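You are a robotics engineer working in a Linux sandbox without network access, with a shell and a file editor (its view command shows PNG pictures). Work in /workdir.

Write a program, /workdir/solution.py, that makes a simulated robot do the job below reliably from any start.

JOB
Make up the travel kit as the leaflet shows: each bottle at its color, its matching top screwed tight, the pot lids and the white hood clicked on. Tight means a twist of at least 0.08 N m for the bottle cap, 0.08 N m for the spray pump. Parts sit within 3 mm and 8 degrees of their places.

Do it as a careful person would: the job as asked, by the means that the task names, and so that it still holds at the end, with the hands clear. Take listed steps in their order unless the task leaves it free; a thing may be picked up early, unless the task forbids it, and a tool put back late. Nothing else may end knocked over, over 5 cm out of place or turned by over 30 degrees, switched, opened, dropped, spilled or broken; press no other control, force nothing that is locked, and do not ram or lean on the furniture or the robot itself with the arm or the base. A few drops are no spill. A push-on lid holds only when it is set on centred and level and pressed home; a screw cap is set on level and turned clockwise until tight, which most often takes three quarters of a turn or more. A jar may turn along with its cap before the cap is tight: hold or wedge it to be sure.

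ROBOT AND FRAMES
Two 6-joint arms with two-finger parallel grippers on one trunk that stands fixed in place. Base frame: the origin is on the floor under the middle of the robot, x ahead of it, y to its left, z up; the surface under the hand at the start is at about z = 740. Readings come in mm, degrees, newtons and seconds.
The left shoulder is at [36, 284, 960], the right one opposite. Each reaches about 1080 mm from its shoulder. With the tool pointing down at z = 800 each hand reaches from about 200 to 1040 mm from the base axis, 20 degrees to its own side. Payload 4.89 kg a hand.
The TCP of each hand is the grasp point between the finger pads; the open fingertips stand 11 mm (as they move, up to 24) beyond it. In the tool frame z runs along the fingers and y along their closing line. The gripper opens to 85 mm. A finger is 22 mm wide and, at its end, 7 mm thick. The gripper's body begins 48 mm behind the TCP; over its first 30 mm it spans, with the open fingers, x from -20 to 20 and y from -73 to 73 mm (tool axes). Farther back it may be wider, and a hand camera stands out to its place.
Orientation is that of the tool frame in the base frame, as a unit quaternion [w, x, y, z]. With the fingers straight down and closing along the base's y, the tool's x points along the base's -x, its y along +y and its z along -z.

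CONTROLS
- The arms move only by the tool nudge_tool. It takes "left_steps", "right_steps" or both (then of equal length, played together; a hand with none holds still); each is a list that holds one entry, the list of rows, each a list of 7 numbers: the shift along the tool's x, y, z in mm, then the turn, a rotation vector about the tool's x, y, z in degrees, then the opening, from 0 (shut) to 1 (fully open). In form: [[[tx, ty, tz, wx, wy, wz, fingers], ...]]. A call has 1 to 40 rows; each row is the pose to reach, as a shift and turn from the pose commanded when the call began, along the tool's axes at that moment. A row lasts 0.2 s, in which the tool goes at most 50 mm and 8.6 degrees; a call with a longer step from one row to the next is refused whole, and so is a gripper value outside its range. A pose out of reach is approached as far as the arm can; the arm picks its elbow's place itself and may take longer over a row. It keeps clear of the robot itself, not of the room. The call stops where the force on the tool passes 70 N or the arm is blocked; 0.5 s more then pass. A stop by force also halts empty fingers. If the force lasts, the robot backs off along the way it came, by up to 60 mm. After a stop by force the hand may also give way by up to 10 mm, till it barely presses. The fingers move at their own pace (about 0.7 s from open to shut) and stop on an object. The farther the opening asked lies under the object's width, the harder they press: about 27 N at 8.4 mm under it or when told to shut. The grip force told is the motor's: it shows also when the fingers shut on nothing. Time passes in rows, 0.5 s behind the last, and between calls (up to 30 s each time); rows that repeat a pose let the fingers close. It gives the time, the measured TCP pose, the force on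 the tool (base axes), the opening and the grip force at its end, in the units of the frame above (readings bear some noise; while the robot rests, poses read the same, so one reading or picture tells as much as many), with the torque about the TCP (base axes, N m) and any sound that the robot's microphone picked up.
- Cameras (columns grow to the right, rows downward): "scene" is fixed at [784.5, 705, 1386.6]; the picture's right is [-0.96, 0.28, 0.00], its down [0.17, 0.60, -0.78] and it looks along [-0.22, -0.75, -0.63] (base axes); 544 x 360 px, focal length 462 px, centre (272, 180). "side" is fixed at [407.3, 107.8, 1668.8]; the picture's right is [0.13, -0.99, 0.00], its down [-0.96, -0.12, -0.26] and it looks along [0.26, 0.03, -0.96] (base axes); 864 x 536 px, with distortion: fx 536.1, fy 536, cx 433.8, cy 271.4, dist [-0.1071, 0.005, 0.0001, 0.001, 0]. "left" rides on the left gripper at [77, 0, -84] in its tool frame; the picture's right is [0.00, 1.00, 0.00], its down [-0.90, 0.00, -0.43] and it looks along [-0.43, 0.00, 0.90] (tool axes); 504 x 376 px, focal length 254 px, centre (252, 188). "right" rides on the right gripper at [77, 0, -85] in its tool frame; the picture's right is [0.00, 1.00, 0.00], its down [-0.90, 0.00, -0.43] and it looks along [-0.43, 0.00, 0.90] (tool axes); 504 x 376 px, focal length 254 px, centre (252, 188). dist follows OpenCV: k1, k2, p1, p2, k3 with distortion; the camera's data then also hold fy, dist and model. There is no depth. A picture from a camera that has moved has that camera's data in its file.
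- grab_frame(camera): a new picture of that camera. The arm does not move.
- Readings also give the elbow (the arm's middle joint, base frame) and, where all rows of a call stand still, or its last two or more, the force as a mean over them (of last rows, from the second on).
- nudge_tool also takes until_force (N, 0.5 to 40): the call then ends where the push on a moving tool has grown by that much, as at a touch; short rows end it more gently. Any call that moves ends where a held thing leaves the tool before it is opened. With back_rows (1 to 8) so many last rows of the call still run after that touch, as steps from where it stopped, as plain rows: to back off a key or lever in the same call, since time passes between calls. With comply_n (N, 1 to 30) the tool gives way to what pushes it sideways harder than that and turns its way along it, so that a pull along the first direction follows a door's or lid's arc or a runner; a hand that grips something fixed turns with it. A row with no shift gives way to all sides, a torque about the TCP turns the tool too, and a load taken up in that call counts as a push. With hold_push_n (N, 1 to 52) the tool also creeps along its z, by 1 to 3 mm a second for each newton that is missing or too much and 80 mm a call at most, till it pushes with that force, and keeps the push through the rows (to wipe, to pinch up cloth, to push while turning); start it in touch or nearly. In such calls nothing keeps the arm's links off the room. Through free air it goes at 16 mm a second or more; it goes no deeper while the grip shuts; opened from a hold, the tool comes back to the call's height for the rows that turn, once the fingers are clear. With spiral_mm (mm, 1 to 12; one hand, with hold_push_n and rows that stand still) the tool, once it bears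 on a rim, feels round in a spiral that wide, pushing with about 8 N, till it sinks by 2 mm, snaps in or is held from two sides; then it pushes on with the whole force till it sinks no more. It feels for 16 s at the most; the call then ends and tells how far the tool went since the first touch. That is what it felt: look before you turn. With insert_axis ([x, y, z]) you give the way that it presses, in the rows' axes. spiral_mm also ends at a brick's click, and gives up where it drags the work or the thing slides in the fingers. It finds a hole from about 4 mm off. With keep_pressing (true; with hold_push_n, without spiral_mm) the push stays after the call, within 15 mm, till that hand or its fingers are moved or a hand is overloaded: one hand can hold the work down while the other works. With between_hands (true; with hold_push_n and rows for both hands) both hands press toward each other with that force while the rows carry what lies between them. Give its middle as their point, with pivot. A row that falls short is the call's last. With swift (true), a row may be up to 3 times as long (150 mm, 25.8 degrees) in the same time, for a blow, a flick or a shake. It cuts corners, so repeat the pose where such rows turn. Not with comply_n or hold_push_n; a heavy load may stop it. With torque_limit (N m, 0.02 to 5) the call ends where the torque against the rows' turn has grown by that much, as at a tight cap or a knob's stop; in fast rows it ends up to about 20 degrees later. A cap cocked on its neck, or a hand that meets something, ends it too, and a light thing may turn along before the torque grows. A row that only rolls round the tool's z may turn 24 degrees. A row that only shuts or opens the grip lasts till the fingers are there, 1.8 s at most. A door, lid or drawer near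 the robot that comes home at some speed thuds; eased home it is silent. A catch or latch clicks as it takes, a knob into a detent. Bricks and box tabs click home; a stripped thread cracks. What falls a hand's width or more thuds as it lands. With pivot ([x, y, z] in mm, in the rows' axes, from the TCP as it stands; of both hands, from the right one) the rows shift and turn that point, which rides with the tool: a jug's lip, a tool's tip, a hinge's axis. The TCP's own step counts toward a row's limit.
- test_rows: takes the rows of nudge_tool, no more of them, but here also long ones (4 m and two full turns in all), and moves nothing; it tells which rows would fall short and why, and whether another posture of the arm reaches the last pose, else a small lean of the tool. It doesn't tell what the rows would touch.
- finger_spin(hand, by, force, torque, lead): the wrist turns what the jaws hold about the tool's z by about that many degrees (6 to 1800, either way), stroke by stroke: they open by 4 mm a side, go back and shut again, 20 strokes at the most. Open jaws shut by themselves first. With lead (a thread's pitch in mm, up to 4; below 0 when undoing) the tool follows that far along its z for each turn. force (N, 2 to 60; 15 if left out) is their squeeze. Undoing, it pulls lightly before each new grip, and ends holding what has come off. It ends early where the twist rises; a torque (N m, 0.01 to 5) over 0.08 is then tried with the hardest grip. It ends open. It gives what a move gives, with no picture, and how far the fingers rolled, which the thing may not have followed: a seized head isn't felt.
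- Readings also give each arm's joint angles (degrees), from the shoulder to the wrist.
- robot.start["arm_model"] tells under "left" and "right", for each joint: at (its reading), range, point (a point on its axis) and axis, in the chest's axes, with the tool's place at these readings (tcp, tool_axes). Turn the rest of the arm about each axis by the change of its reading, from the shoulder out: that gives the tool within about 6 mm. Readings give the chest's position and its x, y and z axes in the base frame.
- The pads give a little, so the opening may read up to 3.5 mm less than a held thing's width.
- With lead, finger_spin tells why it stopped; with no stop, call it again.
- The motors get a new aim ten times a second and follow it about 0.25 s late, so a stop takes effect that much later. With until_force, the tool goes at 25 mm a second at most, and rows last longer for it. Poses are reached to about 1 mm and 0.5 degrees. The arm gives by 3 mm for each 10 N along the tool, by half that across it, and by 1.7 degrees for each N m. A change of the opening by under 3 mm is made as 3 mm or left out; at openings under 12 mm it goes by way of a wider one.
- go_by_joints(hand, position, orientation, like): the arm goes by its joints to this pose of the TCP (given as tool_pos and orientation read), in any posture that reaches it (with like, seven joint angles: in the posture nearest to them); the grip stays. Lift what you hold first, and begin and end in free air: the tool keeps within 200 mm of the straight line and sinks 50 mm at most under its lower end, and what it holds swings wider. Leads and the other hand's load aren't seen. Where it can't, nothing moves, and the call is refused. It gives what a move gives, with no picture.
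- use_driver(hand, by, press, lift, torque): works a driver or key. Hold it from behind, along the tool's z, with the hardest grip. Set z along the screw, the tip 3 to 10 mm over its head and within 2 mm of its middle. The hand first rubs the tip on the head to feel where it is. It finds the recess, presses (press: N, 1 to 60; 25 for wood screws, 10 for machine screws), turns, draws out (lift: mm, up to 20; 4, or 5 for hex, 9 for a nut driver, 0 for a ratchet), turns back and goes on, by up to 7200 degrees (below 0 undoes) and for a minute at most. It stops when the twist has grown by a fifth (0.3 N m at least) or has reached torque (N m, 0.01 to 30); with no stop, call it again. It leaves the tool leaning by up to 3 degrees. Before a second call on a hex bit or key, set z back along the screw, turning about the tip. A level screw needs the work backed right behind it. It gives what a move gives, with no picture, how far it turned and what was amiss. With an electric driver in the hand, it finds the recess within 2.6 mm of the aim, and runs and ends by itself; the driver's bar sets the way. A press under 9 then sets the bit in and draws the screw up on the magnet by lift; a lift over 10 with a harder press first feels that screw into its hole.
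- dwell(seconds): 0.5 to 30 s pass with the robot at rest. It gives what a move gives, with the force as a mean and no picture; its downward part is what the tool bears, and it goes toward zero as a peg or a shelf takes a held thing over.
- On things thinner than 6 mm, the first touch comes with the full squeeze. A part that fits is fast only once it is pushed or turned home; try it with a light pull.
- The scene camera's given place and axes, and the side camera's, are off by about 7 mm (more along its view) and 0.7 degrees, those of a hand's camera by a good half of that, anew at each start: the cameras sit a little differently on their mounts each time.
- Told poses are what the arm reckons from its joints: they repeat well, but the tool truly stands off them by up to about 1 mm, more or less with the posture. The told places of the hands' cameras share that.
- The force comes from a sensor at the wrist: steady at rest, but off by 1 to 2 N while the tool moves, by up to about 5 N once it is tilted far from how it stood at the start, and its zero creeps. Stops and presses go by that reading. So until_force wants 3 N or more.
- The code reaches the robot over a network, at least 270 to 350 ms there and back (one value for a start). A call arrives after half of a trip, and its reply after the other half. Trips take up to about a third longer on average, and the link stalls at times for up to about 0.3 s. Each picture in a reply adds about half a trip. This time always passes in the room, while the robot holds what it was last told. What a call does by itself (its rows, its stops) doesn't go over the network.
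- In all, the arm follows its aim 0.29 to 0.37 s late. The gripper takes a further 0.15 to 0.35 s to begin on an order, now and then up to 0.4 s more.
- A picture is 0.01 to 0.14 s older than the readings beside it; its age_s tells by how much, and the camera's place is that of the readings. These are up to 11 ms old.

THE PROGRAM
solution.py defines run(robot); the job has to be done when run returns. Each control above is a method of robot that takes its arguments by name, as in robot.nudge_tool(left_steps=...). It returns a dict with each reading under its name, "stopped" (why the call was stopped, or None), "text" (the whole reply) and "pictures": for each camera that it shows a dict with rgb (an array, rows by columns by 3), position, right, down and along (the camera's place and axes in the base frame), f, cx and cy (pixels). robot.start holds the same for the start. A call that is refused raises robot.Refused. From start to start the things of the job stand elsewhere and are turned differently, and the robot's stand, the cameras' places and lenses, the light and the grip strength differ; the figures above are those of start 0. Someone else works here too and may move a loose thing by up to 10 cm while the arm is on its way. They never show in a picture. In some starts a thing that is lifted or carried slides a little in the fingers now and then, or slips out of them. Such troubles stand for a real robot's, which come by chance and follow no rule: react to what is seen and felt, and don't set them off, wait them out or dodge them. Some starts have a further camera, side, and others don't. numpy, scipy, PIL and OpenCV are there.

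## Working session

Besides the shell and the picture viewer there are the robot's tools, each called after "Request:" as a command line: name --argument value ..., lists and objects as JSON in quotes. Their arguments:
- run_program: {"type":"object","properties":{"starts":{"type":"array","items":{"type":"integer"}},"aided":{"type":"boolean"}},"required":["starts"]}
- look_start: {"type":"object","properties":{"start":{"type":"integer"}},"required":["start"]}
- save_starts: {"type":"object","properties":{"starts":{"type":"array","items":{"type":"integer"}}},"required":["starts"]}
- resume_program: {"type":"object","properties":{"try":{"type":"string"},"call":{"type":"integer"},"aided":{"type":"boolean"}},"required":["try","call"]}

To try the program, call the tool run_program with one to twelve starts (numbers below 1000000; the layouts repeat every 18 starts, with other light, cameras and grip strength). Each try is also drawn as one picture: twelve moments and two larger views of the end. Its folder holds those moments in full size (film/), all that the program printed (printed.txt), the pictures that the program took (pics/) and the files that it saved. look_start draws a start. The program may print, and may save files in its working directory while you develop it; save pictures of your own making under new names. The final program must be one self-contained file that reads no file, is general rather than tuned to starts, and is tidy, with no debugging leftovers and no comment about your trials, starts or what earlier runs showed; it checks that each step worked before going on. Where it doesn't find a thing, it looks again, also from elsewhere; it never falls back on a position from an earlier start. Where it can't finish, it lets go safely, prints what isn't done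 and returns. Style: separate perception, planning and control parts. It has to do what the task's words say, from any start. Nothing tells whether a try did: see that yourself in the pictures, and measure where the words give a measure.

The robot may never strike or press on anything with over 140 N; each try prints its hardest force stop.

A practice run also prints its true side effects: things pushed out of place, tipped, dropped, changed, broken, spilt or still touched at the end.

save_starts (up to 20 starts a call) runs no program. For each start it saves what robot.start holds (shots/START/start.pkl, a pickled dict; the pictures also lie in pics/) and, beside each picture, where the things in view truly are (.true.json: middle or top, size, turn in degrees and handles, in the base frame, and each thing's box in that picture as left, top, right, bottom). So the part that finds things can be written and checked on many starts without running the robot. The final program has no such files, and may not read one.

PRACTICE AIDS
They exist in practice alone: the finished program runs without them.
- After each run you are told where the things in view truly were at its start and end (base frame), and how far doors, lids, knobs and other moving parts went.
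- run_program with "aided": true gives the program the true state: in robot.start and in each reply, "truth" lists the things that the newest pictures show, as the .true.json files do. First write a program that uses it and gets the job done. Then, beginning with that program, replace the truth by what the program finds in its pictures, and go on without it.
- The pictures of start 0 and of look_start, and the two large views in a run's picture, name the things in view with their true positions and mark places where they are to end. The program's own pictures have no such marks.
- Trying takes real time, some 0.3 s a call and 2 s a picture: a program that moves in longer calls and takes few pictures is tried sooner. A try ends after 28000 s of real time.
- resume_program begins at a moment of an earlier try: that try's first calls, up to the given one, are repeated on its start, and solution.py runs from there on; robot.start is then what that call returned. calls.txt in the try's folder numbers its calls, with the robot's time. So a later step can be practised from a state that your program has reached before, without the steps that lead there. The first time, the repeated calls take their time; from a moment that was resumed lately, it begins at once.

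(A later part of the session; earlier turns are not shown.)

```bash
cd /workdir; ls runs | tail -5; wc -l src/*.py solution.py; wc runs/012_start18/log.txt; grep -n -i funnel runs/012_start18/log.txt | head -80
```

```text
011_start26
011_start27
011_start28
011_start29
012_start18
   111 src/a_geometry.py
   324 src/b_models.py
   276 src/c1_perception.py
   192 src/c2_search.py
   256 src/d_planning.py
   115 src/e_control.py
   445 src/f_job.py
  1772 solution.py
  3491 total
  509  9792 49770 runs/012_start18/log.txt
3:[39 86] survey 13s 6 3 teal bottle [-216.   37.   39.] t0 0.66; yellow bottle [-143.  -96.   39.] t0 0.62; pink bottle [-124.   25.   39.] t0 0.66; teal cap [137.  50.   8.] t0 0.90; yellow cap [131. -22.   8.] t0 0.92; pot lid [ 181. -185.    6.] t0 0.91; pot lid [  77. -185.    6.] t0 0.86; funnel [   9. -188.   22.] t0 0.72; spray pump [ -55. -148.   13.] t90 0.67; pot [-247. -120.   13.] t0 0.76; pot [  48. -118.   13.] t0 0.73; hood [ 131. -118.   12.] t0 0.77 MISSING []
172:[271 720] PLAN funnel 0.0s direct cost 1.5 arm 0 open 50 lean/yaw [(0, 137), (0, 139)] z 56.8
173:[273 724]   track funnel True e0.66 c0.90 s0.8 d [0.1 0.  0. ] err [ 0.6  0.8 -0.1] tilt 0
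175:[276 728]   track funnel True e0.67 c0.95 s0.9 d [ 0.3 -0.3  0. ] err [ 0.9  0.5 -0. ] tilt 0
206:[308 789] SETBACK the funnel stops 18 mm above its place
209:[324 820] survey 1s 6 3 funnel [  10. -190.   22.] t0 0.71 MISSING []
210:[324 820] PLAN funnel 0.0s direct cost 1.6 arm 0 open 50 lean/yaw [(0, 49), (0, 140)] z 56.8
211:[326 826]   track funnel True e0.64 c0.93 s0.8 d [ 0.6 -0.2  0. ] err [ 0.8 -0.2 -0.3] tilt 0
213:[329 831]   track funnel True e0.59 c0.94 s0.9 d [-1.1 -0.1  0. ] err [-0.3 -0.3 -0.3] tilt 0
245:[362 888] SETBACK the funnel stops 19 mm above its place
248:[378 921] survey 1s 6 3 funnel [   8. -191.   22.] t0 0.70 MISSING []
249:[378 921] PLAN funnel 0.0s direct cost 1.6 arm 0 open 50 lean/yaw [(0, -165), (0, 141)] z 56.8
250:[380 926]   track funnel True e0.67 c0.88 s0.8 d [ 0.7 -0.2  0. ] err [ 0.5  0.5 -0.5] tilt 0
252:[383 931]   track funnel True e0.65 c0.84 s0.9 d [0.5 0.  0. ] err [ 0.9  0.5 -0.5] tilt 0
281:[415 992] SETBACK the funnel stops 18 mm above its place
284:[431 1023] survey 1s 6 3 funnel [   8. -192.   22.] t0 0.71 MISSING []
285:[431 1023] PLAN funnel 0.0s direct cost 1.7 arm 0 open 50 lean/yaw [(0, 123), (0, 99)] z 56.8
286:[433 1029]   track funnel True e0.62 c0.93 s0.8 d [ 0.4 -0.4  0. ] err [ 0.2  0.3 -0.6] tilt 0
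288:[436 1034]   track funnel True e0.60 c0.96 s0.9 d [ 0.3 -0.7  0. ] err [ 0.5 -0.4 -0.6] tilt 0
317:[468 1092] SETBACK the funnel stops 18 mm above its place
320:[484 1124] survey 1s 6 3 funnel [   9. -191.   22.] t0 0.70 MISSING []
321:[484 1124] PLAN funnel 0.0s direct cost 1.5 arm 0 open 50 lean/yaw [(0, 146), (0, 130)] z 56.8
322:[486 1129]   track funnel True e0.63 c0.90 s0.8 d [ 0.3 -0.   0. ] err [-0.1 -0.1 -0.2] tilt 0
324:[489 1134]   track funnel True e0.63 c0.94 s0.9 d [0.3 0.  0. ] err [ 0.2 -0.1 -0.1] tilt 0
354:[521 1195] SETBACK the funnel stops 19 mm above its place
357:[537 1226] survey 1s 6 3 funnel [   7. -192.   22.] t0 0.71 MISSING []
358:[537 1226] PLAN funnel 0.0s direct cost 2.0 arm 0 open 50 lean/yaw [(0, 122), (0, 176)] z 56.8
359:[539 1232]   track funnel True e0.66 c0.94 s0.8 d [ 0.1 -0.1  0. ] err [-0.4  0.6 -0.6] tilt 0
361:[542 1237]   track funnel True e0.61 c0.95 s0.9 d [ 0.9 -0.2  0. ] err [ 0.5  0.4 -0.6] tilt 0
393:[574 1295] SETBACK the funnel stops 19 mm above its place
396:[590 1326] survey 1s 6 3 funnel [   8. -191.   22.] t0 0.71 MISSING []
397:[590 1326] PLAN funnel 0.0s direct cost 1.6 arm 0 open 50 lean/yaw [(0, 164), (0, 130)] z 56.8
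398:[592 1332]   track funnel True e0.65 c0.93 s0.8 d [ 0.4 -0.   0. ] err [ 0.3 -0.  -0.6] tilt 0
400:[595 1337]   track funnel True e0.63 c0.94 s0.9 d [0.9 0.2 0. ] err [ 1.2  0.2 -0.5] tilt 0
430:[627 1397] SETBACK the funnel stops 19 mm above its place
433:[643 1428] survey 1s 6 3 funnel [   8. -192.   22.] t0 0.70 MISSING []
434:[643 1428] PLAN funnel 0.0s direct cost 1.6 arm 0 open 50 lean/yaw [(0, 118), (0, 131)] z 56.8
435:[645 1433]   track funnel True e0.68 c0.95 s0.8 d [0.5 0.  0. ] err [ 0.7  0.2 -0.8] tilt 0
437:[648 1438]   track funnel True e0.58 c0.96 s0.9 d [ 0.5 -0.8  0. ] err [ 1.1 -0.6 -0.8] tilt 0
469:[681 1496] SETBACK the funnel stops 19 mm above its place
472:[697 1526] survey 1s 6 3 funnel [   8. -192.   22.] t0 0.69 MISSING []
473:[697 1526] PLAN funnel 0.0s direct cost 1.6 arm 0 open 50 lean/yaw [(0, 130), (0, 131)] z 56.8
474:[699 1532]   track funnel True e0.61 c0.93 s0.8 d [ 0.6 -0.1  0. ] err [ 0.6 -0.2 -0.8] tilt 0
476:[702 1537]   track funnel True e0.62 c0.94 s0.9 d [ 0.5 -0.3 -0. ] err [ 1.1 -0.4 -0.8] tilt 0
507:[734 1592] SETBACK the funnel stops 19 mm above its place
```

```bash
cd /workdir; cat src/f_job.py
```

```text
# ======================================================================================
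# The job
# ======================================================================================

ATTEMPTS = 9
TIGHT_TORQUE, THREAD_LEAD, CLICK_FORCE = 0.18, 3.0, 27.0


@dataclass(eq=False)
class Step:
    """One part's place in the kit: in the caddy, or on the part of an earlier step.

    slack is how much higher the part sits before it is screwed or pressed home.
    """
    kind: Kind
    offset: tuple
    base: "Step" = None
    fastening: str = None
    slack: float = 0.0
    part: Body = None
    done: bool = False


def leaflet_steps():
    bottles = {colour: Step(BOTTLES[colour], pocket) for colour, pocket in BOTTLE_POCKETS.items()}
    caps = [Step(kind, (0, 0, 66.5), bottles[colour], "screw", 4.7) for colour, kind in CAPS.items()]
    pump = Step(PUMP, (0, 0, 14.3), bottles["pink"], "screw", 4.7)
    hood = Step(HOOD, (0, 0, 70), pump, "press", 3.0)
    pots = [Step(POT, pocket) for pocket in POT_POCKETS]
    lids = [Step(LID, (0, 0, 20), pot, "press", 1.0) for pot in pots]
    return [*bottles.values(), *caps, pump, hood, *pots, *lids, Step(FUNNEL, FUNNEL_HOLE)]


class Bench:
    """What is known of the table: the caddy, the fixtures, and the loose and seated parts."""

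    def __init__(self):
        self.steps = leaflet_steps()
        self.caddy = None
        self.fixtures, self.loose = [], []

    def bodies(self, without=None):
        seated = [step.part for step in self.steps if step.part]
        return [body for body in (self.caddy, *self.fixtures, *seated, *self.loose)
                if body is not without]

    def relief(self, without=None):
        return Relief(self.caddy.pose, self.bodies(without))

    def airspace(self, certain=True):
        """The relief for travel: above every loose part, wherever someone may have put it."""
        tallest = max([part.shape.height for part in self.loose if part.kind is not PUMP] + [27])
        return Relief(self.caddy.pose, self.bodies(), 8 + (tallest if certain else TALLEST_PART))

    def seat(self, step):
        """The pose in which the step's part is to end."""
        if step.base is None:
            return self.caddy.pose @ shift(step.offset)
        return make_pose(self.caddy.pose[:3, :3], step.base.part.pose[:3, 3] + step.offset)

    def sits_at(self, step, part):
        """Whether the part is on the step's seat, fastened or not."""
        miss = transform(inverse(self.seat(step)), part.pose[:3, 3])
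        return length(miss[:2]) < 3 and -2.5 < miss[2] < step.slack + 2.5 and part.tilt < 6

    def track_caddy(self, view):
        """Set the caddy, and what sits in it, to where a close view shows it."""
        others = self.bodies(without=self.caddy)
        caddy = fit_pose(self.caddy, [view], (1.5, 1.5, 0.7, 0.01, 0.01, 0.4), others)
        verdict = judge(caddy, [view], others)
        if verdict.edges < PLAUSIBLE:
            raise Setback("the caddy is not where it was")
        for step in self.steps:
            if step.part:
                step.part.pose = caddy.pose @ inverse(self.caddy.pose) @ step.part.pose
        self.caddy.pose = caddy.pose

    def track(self, part, views, spread=ON_TABLE, hidden_by=()):
        """Set the part to where the views show it; tells whether they do."""
        others = [*self.bodies(without=part), *hidden_by]
        fitted = fit_pose(part, views, spread, others)
        if judge(fitted, views, others).score < PLAUSIBLE:
            return False
        part.pose = fitted.pose
        return True

    def missing(self):
        """The kinds of part that are still needed but whose place is not known."""
        kinds = [step.kind for step in self.steps if not step.part]
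        for part in self.loose:
            kinds.remove(part.kind)
        return kinds

    def update(self, views):
        """Check the known parts against views of the whole table, and search for the others."""
        self.loose = [part for part in self.loose if self.track(part, views)]
        covered = [step.base for step in self.steps if step.part]
        for step in self.steps:
            if step.part and step not in covered and not self.track(step.part, views, SEATED):
                step.part, step.done = None, False
        for kind in self.missing():
            if kind.shape.anchor[0] != "white" and kind is not PUMP:
                self._search(kind, views)
        for shape in (TRAY, PUMP_STAND, FUNNEL_STAND):
            if not any(fixture.shape is shape for fixture in self.fixtures):
                fixture = find(shape, (0,), self.caddy, views, self.bodies(without=self.caddy))
                self.fixtures += [fixture] if fixture else []
        for kind in sorted(self.missing(), key=lambda kind: -kind.shape.radius):
            self._search(kind, views)

    def _search(self, kind, views):
        guesses = [raised(self.seat(step), rise) for step in self.steps
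                   if step.kind is kind and not step.part and (not step.base or step.base.part)
                   for rise in (step.slack, step.slack + 7)]
        if kind is PUMP:
            guesses += [raised(body.pose, 4) for body in self.fixtures if body.shape is PUMP_STAND]
        part = find(kind.shape, kind.tilts, self.caddy, views, self.bodies(without=self.caddy),
                    guesses)
        if part:
            part.kind = kind
            self.loose.append(part)


SEATED = (1.5, 1.5, 2.5, 0.05, 0.05, 1)


class Job:
    """Carries out the leaflet's steps with one hand at a time while the other is parked."""

    # Where to look from: the spot in the caddy's frame, the distance, and the tool's yaw and pitch.
    CALIBRATION_LOOKS = (((0, 15), 230, 0, 25), ((0, 15), 220, 0, -22), ((0, 15), 220, 90, 12),
                         ((-120, -10), 250, 0, 8), ((0, 15), 220, -90, 12), ((120, -10), 250, 0, 8))
    SURVEY_LOOKS = (((130, -10), 270, 0, 12), ((130, -160), 270, 0, 12), ((-40, -160), 270, 0, 12),
                    ((-230, -160), 270, 0, 12), ((-220, -10), 270, 0, 12), ((-40, 10), 260, 0, 25))
    SECOND_LOOKS = (((130, -10), 230, 70, 12), ((130, -150), 230, -70, 0), ((0, 30), 230, 70, 12),
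                    ((-80, -150), 230, 70, 0), ((-280, -130), 250, -70, 12), ((-200, 20), 230, 70, 12))

    def __init__(self, robot):
        self.robot = robot
        self.hands = [Hand(robot, side) for side in ("left", "right")]
        self.models = [hand.model for hand in self.hands]
        self.hand = None
        self.bench = Bench()
        self.certain = False
        self.held = None

    # ---- Sharing the table between the arms

    def arm_costs(self):
        return [0.0 if hand is self.hand else 1.5 for hand in self.hands]

    def park(self, hand):
        airspace = self.bench.airspace(self.certain)
        hand.travel(airspace, plan_parking(hand.model, airspace))

    def use(self, arm):
        hand = self.hands[arm]
        if hand is not self.hand:
            self.park(self.hands[1 - arm])
            self.hand = hand
        return hand

    # ---- Looking

    def look_at(self, spot, distance, yaw, pitch, arm_costs=None):
        """A view of a spot of the table, by whichever hand takes it more easily."""
        frame, airspace = self.bench.caddy.pose, self.bench.airspace(self.certain)
        plans = [plan_view(model, airspace, transform(frame, np.array([*spot, 20.0])), distance,
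                           azimuth(-frame[:3, 1]) + yaw, pitch) for model in self.models]
        costs = np.add([cost for cost, _ in plans], arm_costs or self.arm_costs())
        if np.isinf(costs.min()):
            return []
        hand = self.use(costs.argmin())
        hand.opening = FULL_GAP
        hand.travel(airspace, plans[costs.argmin()][1])
        return [hand.look()]

    def locate_caddy(self):
        """Find the caddy in the first pictures, or else by turning the hands about."""
        start = self.robot.start["pictures"]
        views = [View(start[hand.side], hand.calibration, hand.pose, hand.gap)
                 for hand in self.hands if hand.side in start]
        self.bench.caddy = (find_caddy(views) or find_caddy(
            [View(picture) for name, picture in start.items() if name not in ("left", "right")]))
        for yaw, hand in itertools.product((180, 120, 240, 60), self.hands):
            if self.bench.caddy:
                return
            position = hand.aim[:3, 3] * (1, 1, 0) + Z * (TABLE_GUESS + 340)
            hand.move(shift(position - hand.aim[:3, 3]) @ hand.aim)
            hand.move(*sweep(hand.aim, shift(position) @ pointing_down(yaw, 10), False))
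            scene = self.robot.grab_frame(camera="scene")["pictures"]["scene"]
            self.bench.caddy = find_caddy([hand.look(), View(scene)])
        if not self.bench.caddy:
            raise Setback("the caddy was not found")

    def calibrate(self, arm):
        """Fit the caddy and the hand camera's true place to views from several sides."""
        only = [0 if other == arm else np.inf for other in range(2)]
        views = [view for look in self.CALIBRATION_LOOKS for view in self.look_at(*look, only)]
        caddy = find_caddy(views[:1]) or find_caddy(views[1:])
        if not caddy:
            raise Setback("the caddy does not show from close by")
        camera = self.hands[arm].calibration
        caddy = fit_pose(caddy, views, (8, 8, 8, 0.01, 0.01, 3), camera=camera,
                         reaches=(16, 12, 8, 5, 3, 1.5))
        for view in views:
            del view.clear
        camera.grey = caddy_grey(caddy, views)
        if judge(caddy, views).edges < CONVINCING:
            raise Setback("the hand camera could not be calibrated")
        self.bench.caddy = caddy

    def survey(self):
        """Look over the whole table, and again from other sides if a part does not show."""
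        views = []
        for looks in (self.SURVEY_LOOKS, self.SECOND_LOOKS):
            views += [view for look in looks for view in self.look_at(*look)]
            self.bench.update(views)
            if not self.bench.missing():
                break
        self.certain = True

    def confirm(self, part, leeway, spread=ON_TABLE):
        """Look at the part from where the hand is; gives the small shift since it was last seen."""
        before, centre = part.pose, part.centre
        if not self.bench.track(part, [self.hand.look()], spread):
            raise Setback(f"the {part.kind.name} is not where it was")
        if length(part.centre - centre) > leeway:
            raise Setback(f"the {part.kind.name} has shifted")
        return part.pose @ inverse(before)

    # ---- Moving a part

    def reach(self, part, tool, opening, spread=ON_TABLE):
        """Bring the open fingers round the part, looking at it from above and once there."""
        hand = self.hand
        hand.opening = opening
        hand.travel(self.bench.airspace(), raised(tool, LOOK_HEIGHT))
        tool = self.confirm(part, 5, spread) @ tool
        hand.move(raised(tool, hand.aim[2, 3] - tool[2, 3]))
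        if hand.feel(tool, 5, 5) and hand.pose[2, 3] > tool[2, 3] + 2.5:
            raise Setback(f"the hand met something beside the {part.kind.name}")
        tool = self.confirm(part, 3, spread) @ tool
        if length((tool - hand.aim)[:2, 3]) > 0.9:
            hand.move(shift((tool - hand.aim)[:3, 3] * (1, 1, 0)) @ hand.aim)

    def pick(self, part, plan):
        hand = self.use(plan.arm)
        part.pose = plan.source
        self.reach(part, part.pose @ plan.grasp, plan.opening)
        if not hand.grip(part.kind.width):
            raise Setback(f"the fingers shut at {hand.gap:.0f} mm on the {part.kind.name}")
        self.bench.loose.remove(part)
        in_hand = inverse(hand.pose) @ part.pose
        in_hand[1, 3] = 0
        self.held = Load(part, in_hand, hand.aim)

    def carry(self, target):
        """Take the held part over its target, and look at both."""
        hand, load = self.hand, self.held
        hand.travel(self.bench.airspace(),
                    raised(target @ inverse(load.in_hand), LOOK_HEIGHT + 15), [load.points])
        if abs(hand.gap - load.part.kind.width) > 4.5:
            raise Setback(f"the {load.part.kind.name} is no longer in the fingers")
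        view = hand.look()
        load.part.pose = hand.pose @ load.in_hand
        fitted = fit_in_hand(load.part, view)
        if not fitted:
            raise Setback(f"the {load.part.kind.name} does not sit in the fingers as it should")
        load.part.pose = fitted.pose
        load.in_hand = inverse(hand.pose) @ fitted.pose
        return view

    def lower(self, target, slack):
        """Lower the held part onto target by feel, trying to all sides if it lands on a rim."""
        hand, load = self.hand, self.held
        tool = target @ inverse(load.in_hand)
        entry = max(self.bench.relief().overlap(transform(tool, load.points), 0), 0)
        hand.move(raised(tool, hand.aim[2, 3] - tool[2, 3]))
        for offset in ((0, 0), (1.3, 0), (-1.3, 0), (0, 1.3), (0, -1.3), (2.6, 0), (-2.6, 0)):
            aim = shift(pointing_down(lean_and_yaw(tool)[1])[:3, :2] @ offset) @ tool
            hand.move(raised(aim, entry + 4))
            touched = hand.feel(raised(aim, -6), 4, 2)
            height = hand.pose[2, 3] - tool[2, 3]
            if touched and height > slack + 2.5:
                hand.feel(raised(hand.aim, -height), 9, 0.8)
                height = hand.pose[2, 3] - tool[2, 3]
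            if height < slack + 2.5:
                return
            hand.move(raised(aim, entry + 4))
        raise Setback(f"the {load.part.kind.name} stops {height:.0f} mm above its place")

    def release(self):
        """Open the fingers round the part, and draw them up clear of it."""
        hand, part = self.hand, self.held.part
        hand.set_opening(part.kind.width + 8)
        self.held = None
        hand.hoist(LOOK_HEIGHT)

    def bring(self, step):
        """Move a loose part for this step to its seat, or to the table if it must be turned first."""
        bench = self.bench
        parts = [part for part in bench.loose if part.kind is step.kind]
        if not parts:
            raise Setback(f"no {step.kind.name} is in sight")
        part = min(parts, key=lambda part: length(part.centre - bench.seat(step)[:3, 3]))
        if bench.sits_at(step, part):
            bench.loose.remove(part)
            step.part = part
            return
        seat = bench.seat(step)
        plan, direct = plan_move(self.models, self.arm_costs(), bench.relief(without=part), part,
                                 raised(seat, step.slack))
        self.pick(part, plan)
        view = self.carry(plan.target)
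        if not direct:
            self.lower(plan.target, 1.0)
            self.release()
            part.pose = plan.target
            bench.loose.append(part)
            return
        bench.track_caddy(view)
        if step.base and not bench.track(step.base.part, [view], ON_TABLE, [part]):
            raise Setback(f"the {step.base.kind.name} is not in its place")
        target = raised(bench.seat(step) @ inverse(seat) @ plan.target, -step.slack)
        self.lower(target, step.slack)
        self.release()
        part.pose = raised(target, step.slack)
        step.part = part

    # ---- Fastening and checking

    def screw_tight(self, step):
        part, kind = step.part, step.kind
        opening = kind.width + 10
        arm, tool = plan_from_above(
            self.models, self.arm_costs(), self.bench.relief(without=part), part.pose,
            grasp_on(kind, 0, kind.grip_depths[0])[2, 3], opening, True)
        hand = self.use(arm)
        self.reach(part, tool, opening, SEATED)
        if not hand.grip(kind.width):
            raise Setback(f"the fingers shut at {hand.gap:.0f} mm on the {kind.name}")
        hand.feel(raised(hand.aim, -2.5), 4, 0.8)
        tight = hand.twist(900, TIGHT_TORQUE, THREAD_LEAD)
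        hand.set_opening(opening)
        hand.hoist(LOOK_HEIGHT)
        if not tight:
            raise Setback(f"the {kind.name} has not come tight")
        part.pose = shift(Z * (self.bench.seat(step) - part.pose)[2, 3]) @ part.pose

    def press_home(self, step):
        part = step.part
        arm, tool = plan_from_above(
            self.models, self.arm_costs(), self.bench.relief(without=part), part.pose,
            part.shape.height + fingertip(0), 0, False)
        hand = self.use(arm)
        hand.opening = part.kind.width + 8
        hand.travel(self.bench.airspace(), raised(tool, 25))
        tool = self.confirm(part, 4, SEATED) @ tool
        hand.set_opening(0.0)
        hand.move(raised(tool, 5))
        hand.feel(raised(tool, -22), CLICK_FORCE, 0.7)
        hand.opening = 0.0
        hand.move(raised(tool, 25))
        hand.set_opening(part.kind.width + 8)
        if not any("snap" in sound for hand in self.hands for sound in hand.sounds):
            raise Setback(f"the {part.kind.name} did not click")
        part.pose = shift(Z * (self.bench.seat(step) - part.pose)[2, 3]) @ part.pose

    def check(self, step):
        """See that the step's part sits where it is to end."""
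        part = step.part
        self.confirm(part, 4, SEATED)
        miss = (part.pose - self.bench.seat(step))[:3, 3]
        if length(miss[:2]) > 2.5 or abs(miss[2]) > 2.5:
            raise Setback(f"the {part.kind.name} sits {length(miss):.1f} mm off its place")
        part.pose = raised(part.pose, -miss[2])

    # ---- The order of things

    def let_go(self):
        """After a setback: put down what is held, open the fingers, and rise."""
        hand, load, self.held = self.hand, self.held, None
        if load and hand.gap > 5:
            hand.travel(self.bench.airspace(), raised(load.taken_from, 30), [load.points])
            hand.feel(raised(load.taken_from, -2), 4, 3)
        if hand.opening == 0:
            hand.set_opening(min(hand.gap + 9, FULL_GAP))
        airspace = self.bench.airspace(False)
        rise = rise_needed(hand.model, airspace, hand.aim[None], gripper_points(round(hand.gap)))[0]
        hand.hoist(np.clip(rise, 0, 120))

    def carry_out(self, step):
        for hand in self.hands:
            hand.sounds.clear()
        for _ in range(ATTEMPTS):
            if step.done or (step.base and not step.base.done):
                return
            try:
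                if not self.certain:
                    self.survey()
                if not step.part:
                    self.bring(step)
                if step.part:
                    if step.fastening == "screw":
                        self.screw_tight(step)
                    elif step.fastening == "press":
                        self.press_home(step)
                    self.check(step)
                    step.done = True
            except Setback as setback:
                print(f"{step.kind.name}: {setback}; looking again")
                self.certain = False
                self.let_go()

    def run(self):
        self.locate_caddy()
        for arm in (1, 0):
            self.calibrate(arm)
        for step in self.bench.steps:
            self.carry_out(step)
        self.park(self.hand)


@dataclass
class Load:
    """A part in the fingers: its pose in the tool frame, and the tool pose that took it."""
    part: Body
    in_hand: np.ndarray
    taken_from: np.ndarray

    @property
    def points(self):
        return transform(self.in_hand, self.part.shape.coarse_skin)


def run(robot):
    job = Job(robot)
    try:
        job.run()
    except Setback as setback:
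        print(f"Stopped: {setback}")
    undone = [step.kind.name for step in job.bench.steps if not step.done]
    print(f"Not done: {', '.join(undone)}" if undone else "The travel kit is made up.")
```

```bash
cd /workdir; sed -n 1,60p runs/012_start18/log.txt | cut -c1-220; echo ...; sed -n 168,212p runs/012_start18/log.txt | cut -c1-220
```

```text
[13 30] cal 1 e0.82 c0.99 s6.0 [683.4  -5.2 739.8] [-2.7  6.  -3.9]
[27 66] cal 0 e0.85 c0.99 s6.0 [683.5  -5.3 739.9] [-0.2 -0.3 -3.2]
[39 86] survey 13s 6 3 teal bottle [-216.   37.   39.] t0 0.66; yellow bottle [-143.  -96.   39.] t0 0.62; pink bottle [-124.   25.   39.] t0 0.66; teal cap [137.  50.   8.] t0 0.90; yellow cap [131. -22.   8.] t0 0.92; 
[39 86] PLAN teal bottle 0.0s direct cost 0.4 arm 0 open 49 lean/yaw [(0, 37), (0, -135)] z 65.3
[41 105]   track teal bottle True e0.66 c0.80 s0.9 d [-0.7 -0.8 -0. ] err [-0.1 -0.2 -0.1] tilt 0
[43 110]   feel 5 False above goal [-0.  -0.2 -0.5] F [ 0.2 -0.4  0. ]
[44 110]   track teal bottle True e0.72 c0.76 s0.9 d [-0.5 -0.2 -0. ] err [-0.5 -0.4 -0.1] tilt 0
[45 112]   grip True 34.0 24.7
[48 120]   inhand e0.69 c0.72 s0.7 (array([-0.7,  0.1,  2.1]), array([ 0.1, -0.2, -0. ]), 'err [0.8 0.5 1.9] tilt 0', 'err [ 1.2  1.1 -0.1] tilt 0')
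[48 120]   caddy e0.72 c0.97 s0.8 d [ 0.1  0.  -0.6] yaw -135.10
[51 126]     nudge_tool ['stopped in row 6 (left hand): the force on the tool changed by as much as was asked; the commanded pose now li']
[51 126]   feel 4 True above goal [ 0.5 -0.5 25.2] F [-0.2  0.1  0.6]
[52 128]     nudge_tool ['stopped in row 8 (left hand): the force on the tool changed by as much as was asked; the commanded pose now li']
[52 128]   feel 9 True above goal [ 0.6 -0.4 19.2] F [ 0.  -0.1  0.3]
[55 133]     nudge_tool ['stopped in row 6 (left hand): the force on the tool changed by as much as was asked; the commanded pose now li']
[55 133]   feel 4 True above goal [ 0.5  0.4 25.1] F [0.9 0.1 1. ]
[56 136]     nudge_tool ['stopped in row 8 (left hand): the force on the tool changed by as much as was asked; the commanded pose now li']
[56 136]   feel 9 True above goal [ 0.8  0.5 19. ] F [0.8 0.5 0.9]
[59 140]     nudge_tool ['stopped in row 6 (left hand): the force on the tool changed by as much as was asked; the commanded pose now li']
[59 140]   feel 4 True above goal [ 0.4 -0.1 25.1] F [-0.3 -0.2  0.6]
[60 143]     nudge_tool ['stopped in row 8 (left hand): the force on the tool changed by as much as was asked; the commanded pose now li']
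[60 143]   feel 9 True above goal [ 0.4 -0.3 19. ] F [-0.2 -0.2  0.9]
[63 149]     nudge_tool ['stopped in row 15 (left hand): the force on the tool changed by as much as was asked; the commanded pose now l']
[63 149]   feel 4 True above goal [ 0.1 -0.2  7.1] F [ 0.2 -0.2  0.5]
[66 153]   track teal bottle True e0.69 c0.80 s0.8 d [-1.3  0.5  0.8] err [0.9 0.9 0.1] tilt 0
[66 153] PLAN yellow bottle 0.0s direct cost 0.4 arm 0 open 49 lean/yaw [(0, 31), (0, -135)] z 65.3
[69 162]   track yellow bottle True e0.75 c0.89 s0.9 d [-0.5 -0.6 -0. ] err [-0.9  0.3 -0. ] tilt 0
[71 167]   feel 5 False above goal [ 0.  -0.1 -0.1] F [-0.2 -0.2  0.4]
[72 167]   track yellow bottle True e0.78 c0.89 s0.9 d [-0.4 -0.3 -0. ] err [-1.3  0.  -0. ] tilt 0
[73 170]   grip True 34.0 24.6
[76 178]   inhand e0.69 c0.79 s0.7 (array([-0.9,  0.3, -0.5]), array([0.1, 0.1, 0. ]), 'err [ 0.9  0.2 -0.4] tilt 0', 'err [1.3 1.  0. ] tilt 0')
[76 178]   caddy e0.64 c0.79 s0.8 d [-0.5 -0.3 -0.4] yaw -135.17
[79 183]     nudge_tool ['stopped in row 6 (left hand): the force on the tool changed by as much as was asked; the commanded pose now li']
[79 183]   feel 4 True above goal [ 0.2  0.3 25.2] F [0.3 0.1 0.7]
[80 186]     nudge_tool ['stopped in row 8 (left hand): the force on the tool changed by as much as was asked; the commanded pose now li']
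[80 186]   feel 9 True above goal [ 0.3  0.5 18.7] F [ 0.3  0.2 -0.3]
[83 190]     nudge_tool ['stopped in row 5 (left hand): the force on the tool changed by as much as was asked; the commanded pose now li']
[83 190]   feel 4 True above goal [ 0.9  0.3 27.2] F [ 0.3  0.4 -0.6]
[84 193]     nudge_tool ['stopped in row 11 (left hand): the force on the tool changed by as much as was asked; the commanded pose now l']
[84 193]   feel 9 True above goal [ 1.5  0.8 19.4] F [1.1 0.5 0.6]
[87 200]     nudge_tool ['stopped in row 15 (left hand): the force on the tool changed by as much as was asked; the commanded pose now l']
[87 200]   feel 4 True above goal [ 0.6 -0.3  7.4] F [-0.3 -0.8  0.2]
[90 203]   track yellow bottle True e0.66 c0.83 s0.8 d [0.8 0.2 1.6] err [0.2 1.3 0.5] tilt 0
[90 203] PLAN pink bottle 0.0s direct cost 0.4 arm 0 open 49 lean/yaw [(0, -169), (0, -135)] z 65.3
[92 207]   track pink bottle True e0.68 c0.89 s0.9 d [ 0.9  0.  -0. ] err [ 1.   0.4 -0. ] tilt 0
[94 212]   feel 5 False above goal [ 0.  -0.  -0.2] F [0.3 0.1 0.3]
[95 212]   track pink bottle True e0.73 c0.85 s0.9 d [ 0.3  0.3 -0. ] err [ 1.3  0.8 -0. ] tilt 0
[96 214]   grip True 34.0 24.7
[98 218]   inhand e0.69 c0.76 s0.7 (array([-0.5,  0.2, -0.1]), array([-0.1, -0. ,  0.1]), 'err [0.7 0.8 0.4] tilt 0', 'err [0.9 1.3 0.5] tilt 0')
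[98 218]   caddy e0.53 c0.54 s0.7 d [ 0.5  0.1 -0.7] yaw -135.35
[101 225]     nudge_tool ['stopped in row 15 (left hand): the force on the tool changed by as much as was asked; the commanded pose now l']
[101 225]   feel 4 True above goal [ 0.9 -0.2  7.8] F [-0.2  0.5  1.4]
[104 228]   track pink bottle True e0.66 c0.86 s0.8 d [-0.1 -0.7  2.4] err [0.4 0.4 0.6] tilt 0
[104 228] PLAN teal cap 0.0s direct cost 2.2 arm 0 open 41 lean/yaw [(0, 22), (0, 133)] z 26.8
[107 236]   track teal cap True e0.87 c0.96 s1.0 d [-0.1 -0.4  0. ] err [0.3 1.1 0.2] tilt 0
[109 242]   feel 5 False above goal [ 0.3 -0.8 -0.5] F [-0.4 -0.3  0.4]
[110 242]   track teal cap True e0.74 c0.99 s1.0 d [-0.7 -0.3  0. ] err [-0.4  0.8  0.2] tilt 0
[111 244]   grip True 26.8 24.9
[113 250]   inhand e0.92 c0.99 s0.5 (array([ 0.5,  0. , -0.2]), array([-0. ,  2.3,  0. ]), 'err [ 1.2 -0.4  0.5] tilt 0', 'err [ 0.9 -0.1  0.7] tilt 0')
[113 250]   caddy e0.81 c0.98 s0.7 d [-1.1  0.4  2.3] yaw -134.99
...
[265 706]   track pot lid True e0.92 c0.99 s1.0 d [-0.2  0.5  1.9] err [0.2 1.2 1.8] tilt 0
[268 717]     nudge_tool ['heard: snap', 'stopped in row 33 (left hand): the force on the tool changed by as much as was asked; the commanded pose now l']
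[268 717]   feel 27.0 True above goal [ 0.6 -0.5 19.1] F [0.2 0.1 3.3]
[271 720]   track pot lid True e0.92 c0.99 s1.0 d [-0.2  0.4  1.7] err [0.  1.6 1.6] tilt 0
[271 720] PLAN funnel 0.0s direct cost 1.5 arm 0 open 50 lean/yaw [(0, 137), (0, 139)] z 56.8
[273 724]   track funnel True e0.66 c0.90 s0.8 d [0.1 0.  0. ] err [ 0.6  0.8 -0.1] tilt 0
[275 728]   feel 5 False above goal [ 0.  -0.5 -1.1] F [ 0.1 -0.5  0.7]
[276 728]   track funnel True e0.67 c0.95 s0.9 d [ 0.3 -0.3  0. ] err [ 0.9  0.5 -0. ] tilt 0
[277 730]   grip True 34.8 24.8
[279 734]   inhand e0.63 c0.93 s0.6 (array([ 2. ,  0.1, -2.8]), array([ 0. , -0.1, -0. ]), 'err [ 0.3 -0.4 -0.3] tilt 0', 'err [-1.4  0.8  2.5] tilt 0')
[279 734]   caddy e0.65 c0.63 s0.5 d [-0.5  0.2 -0.3] yaw -135.07
[282 739]     nudge_tool ['stopped in row 4 (left hand): the force on the tool changed by as much as was asked; the commanded pose now li']
[282 739]   feel 4 True above goal [-0.3  0.2 23.7] F [-0.5 -0.3  0.6]
[283 744]     nudge_tool ['stopped in row 23 (left hand): the force on the tool changed by as much as was asked; the commanded pose now l']
[283 744]   feel 9 True above goal [-0.2  0.1  3.1] F [-1.   0.1  1.2]
[286 750]     nudge_tool ['stopped in row 10 (left hand): the force on the tool changed by as much as was asked; the commanded pose now l']
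[286 750]   feel 4 True above goal [0.4 0.  9.1] F [-0.1 -0.2  1.3]
[287 752]   feel 9 False above goal [ 0.6 -0.1  3.1] F [-1.1  0.7  7.2]
[290 756]     nudge_tool ['stopped in row 4 (left hand): the force on the tool changed by as much as was asked; the commanded pose now li']
[290 756]   feel 4 True above goal [-0.4  0.1 24.5] F [-0.3 -0.1  0.1]
[291 758]     nudge_tool ['stopped in row 8 (left hand): the force on the tool changed by as much as was asked; the commanded pose now li']
[291 758]   feel 9 True above goal [-0.2  0.  18.5] F [-0.5  0.   0.4]
[294 762]     nudge_tool ['stopped in row 3 (left hand): the force on the tool changed by as much as was asked; the commanded pose now li']
[294 762]   feel 4 True above goal [ 0.4  0.2 24.3] F [-0.7 -0.5  0.9]
[295 765]     nudge_tool ['stopped in row 8 (left hand): the force on the tool changed by as much as was asked; the commanded pose now li']
[295 765]   feel 9 True above goal [ 0.5  0.  18.3] F [-0.7 -0.1  0.8]
[298 769]     nudge_tool ['stopped in row 4 (left hand): the force on the tool changed by as much as was asked; the commanded pose now li']
[298 769]   feel 4 True above goal [-0.2  0.6 23.6] F [0.  0.4 0.7]
[299 775]     nudge_tool ['stopped in row 23 (left hand): the force on the tool changed by as much as was asked; the commanded pose now l']
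[299 775]   feel 9 True above goal [-0.3  0.5  3.3] F [-1.   0.8  1.2]
[302 779]     nudge_tool ['stopped in row 4 (left hand): the force on the tool changed by as much as was asked; the commanded pose now li']
[302 779]   feel 4 True above goal [-0.2 -0.1 24.2] F [-0.5 -0.5  1.2]
[303 781]     nudge_tool ['stopped in row 7 (left hand): the force on the tool changed by as much as was asked; the commanded pose now li']
[303 781]   feel 9 True above goal [ 0.  -0.3 18.1] F [-0.7 -0.8  1.1]
[306 785]     nudge_tool ['stopped in row 3 (left hand): the force on the tool changed by as much as was asked; the commanded pose now li']
[306 785]   feel 4 True above goal [ 0.  -0.3 24.3] F [-0.9 -0.3  0.9]
[307 788]     nudge_tool ['stopped in row 8 (left hand): the force on the tool changed by as much as was asked; the commanded pose now li']
[307 788]   feel 9 True above goal [ 0.1 -0.3 18.3] F [-0.7 -0.3  0.7]
[308 789] SETBACK the funnel stops 18 mm above its place
[310 795]     nudge_tool ['stopped in row 11 (left hand): the force on the tool changed by as much as was asked; the commanded pose now l']
[310 795]   feel 4 True above goal [ 0.5 -0.5  1.2] F [-0.3 -0.1  0.7]
[324 820] survey 1s 6 3 funnel [  10. -190.   22.] t0 0.71 MISSING []
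[324 820] PLAN funnel 0.0s direct cost 1.6 arm 0 open 50 lean/yaw [(0, 49), (0, 140)] z 56.8
[326 826]   track funnel True e0.64 c0.93 s0.8 d [ 0.6 -0.2  0. ] err [ 0.8 -0.2 -0.3] tilt 0
[328 831]   feel 5 False above goal [0.2 0.1 0.8] F [-0.1  0.2  0.8]
```

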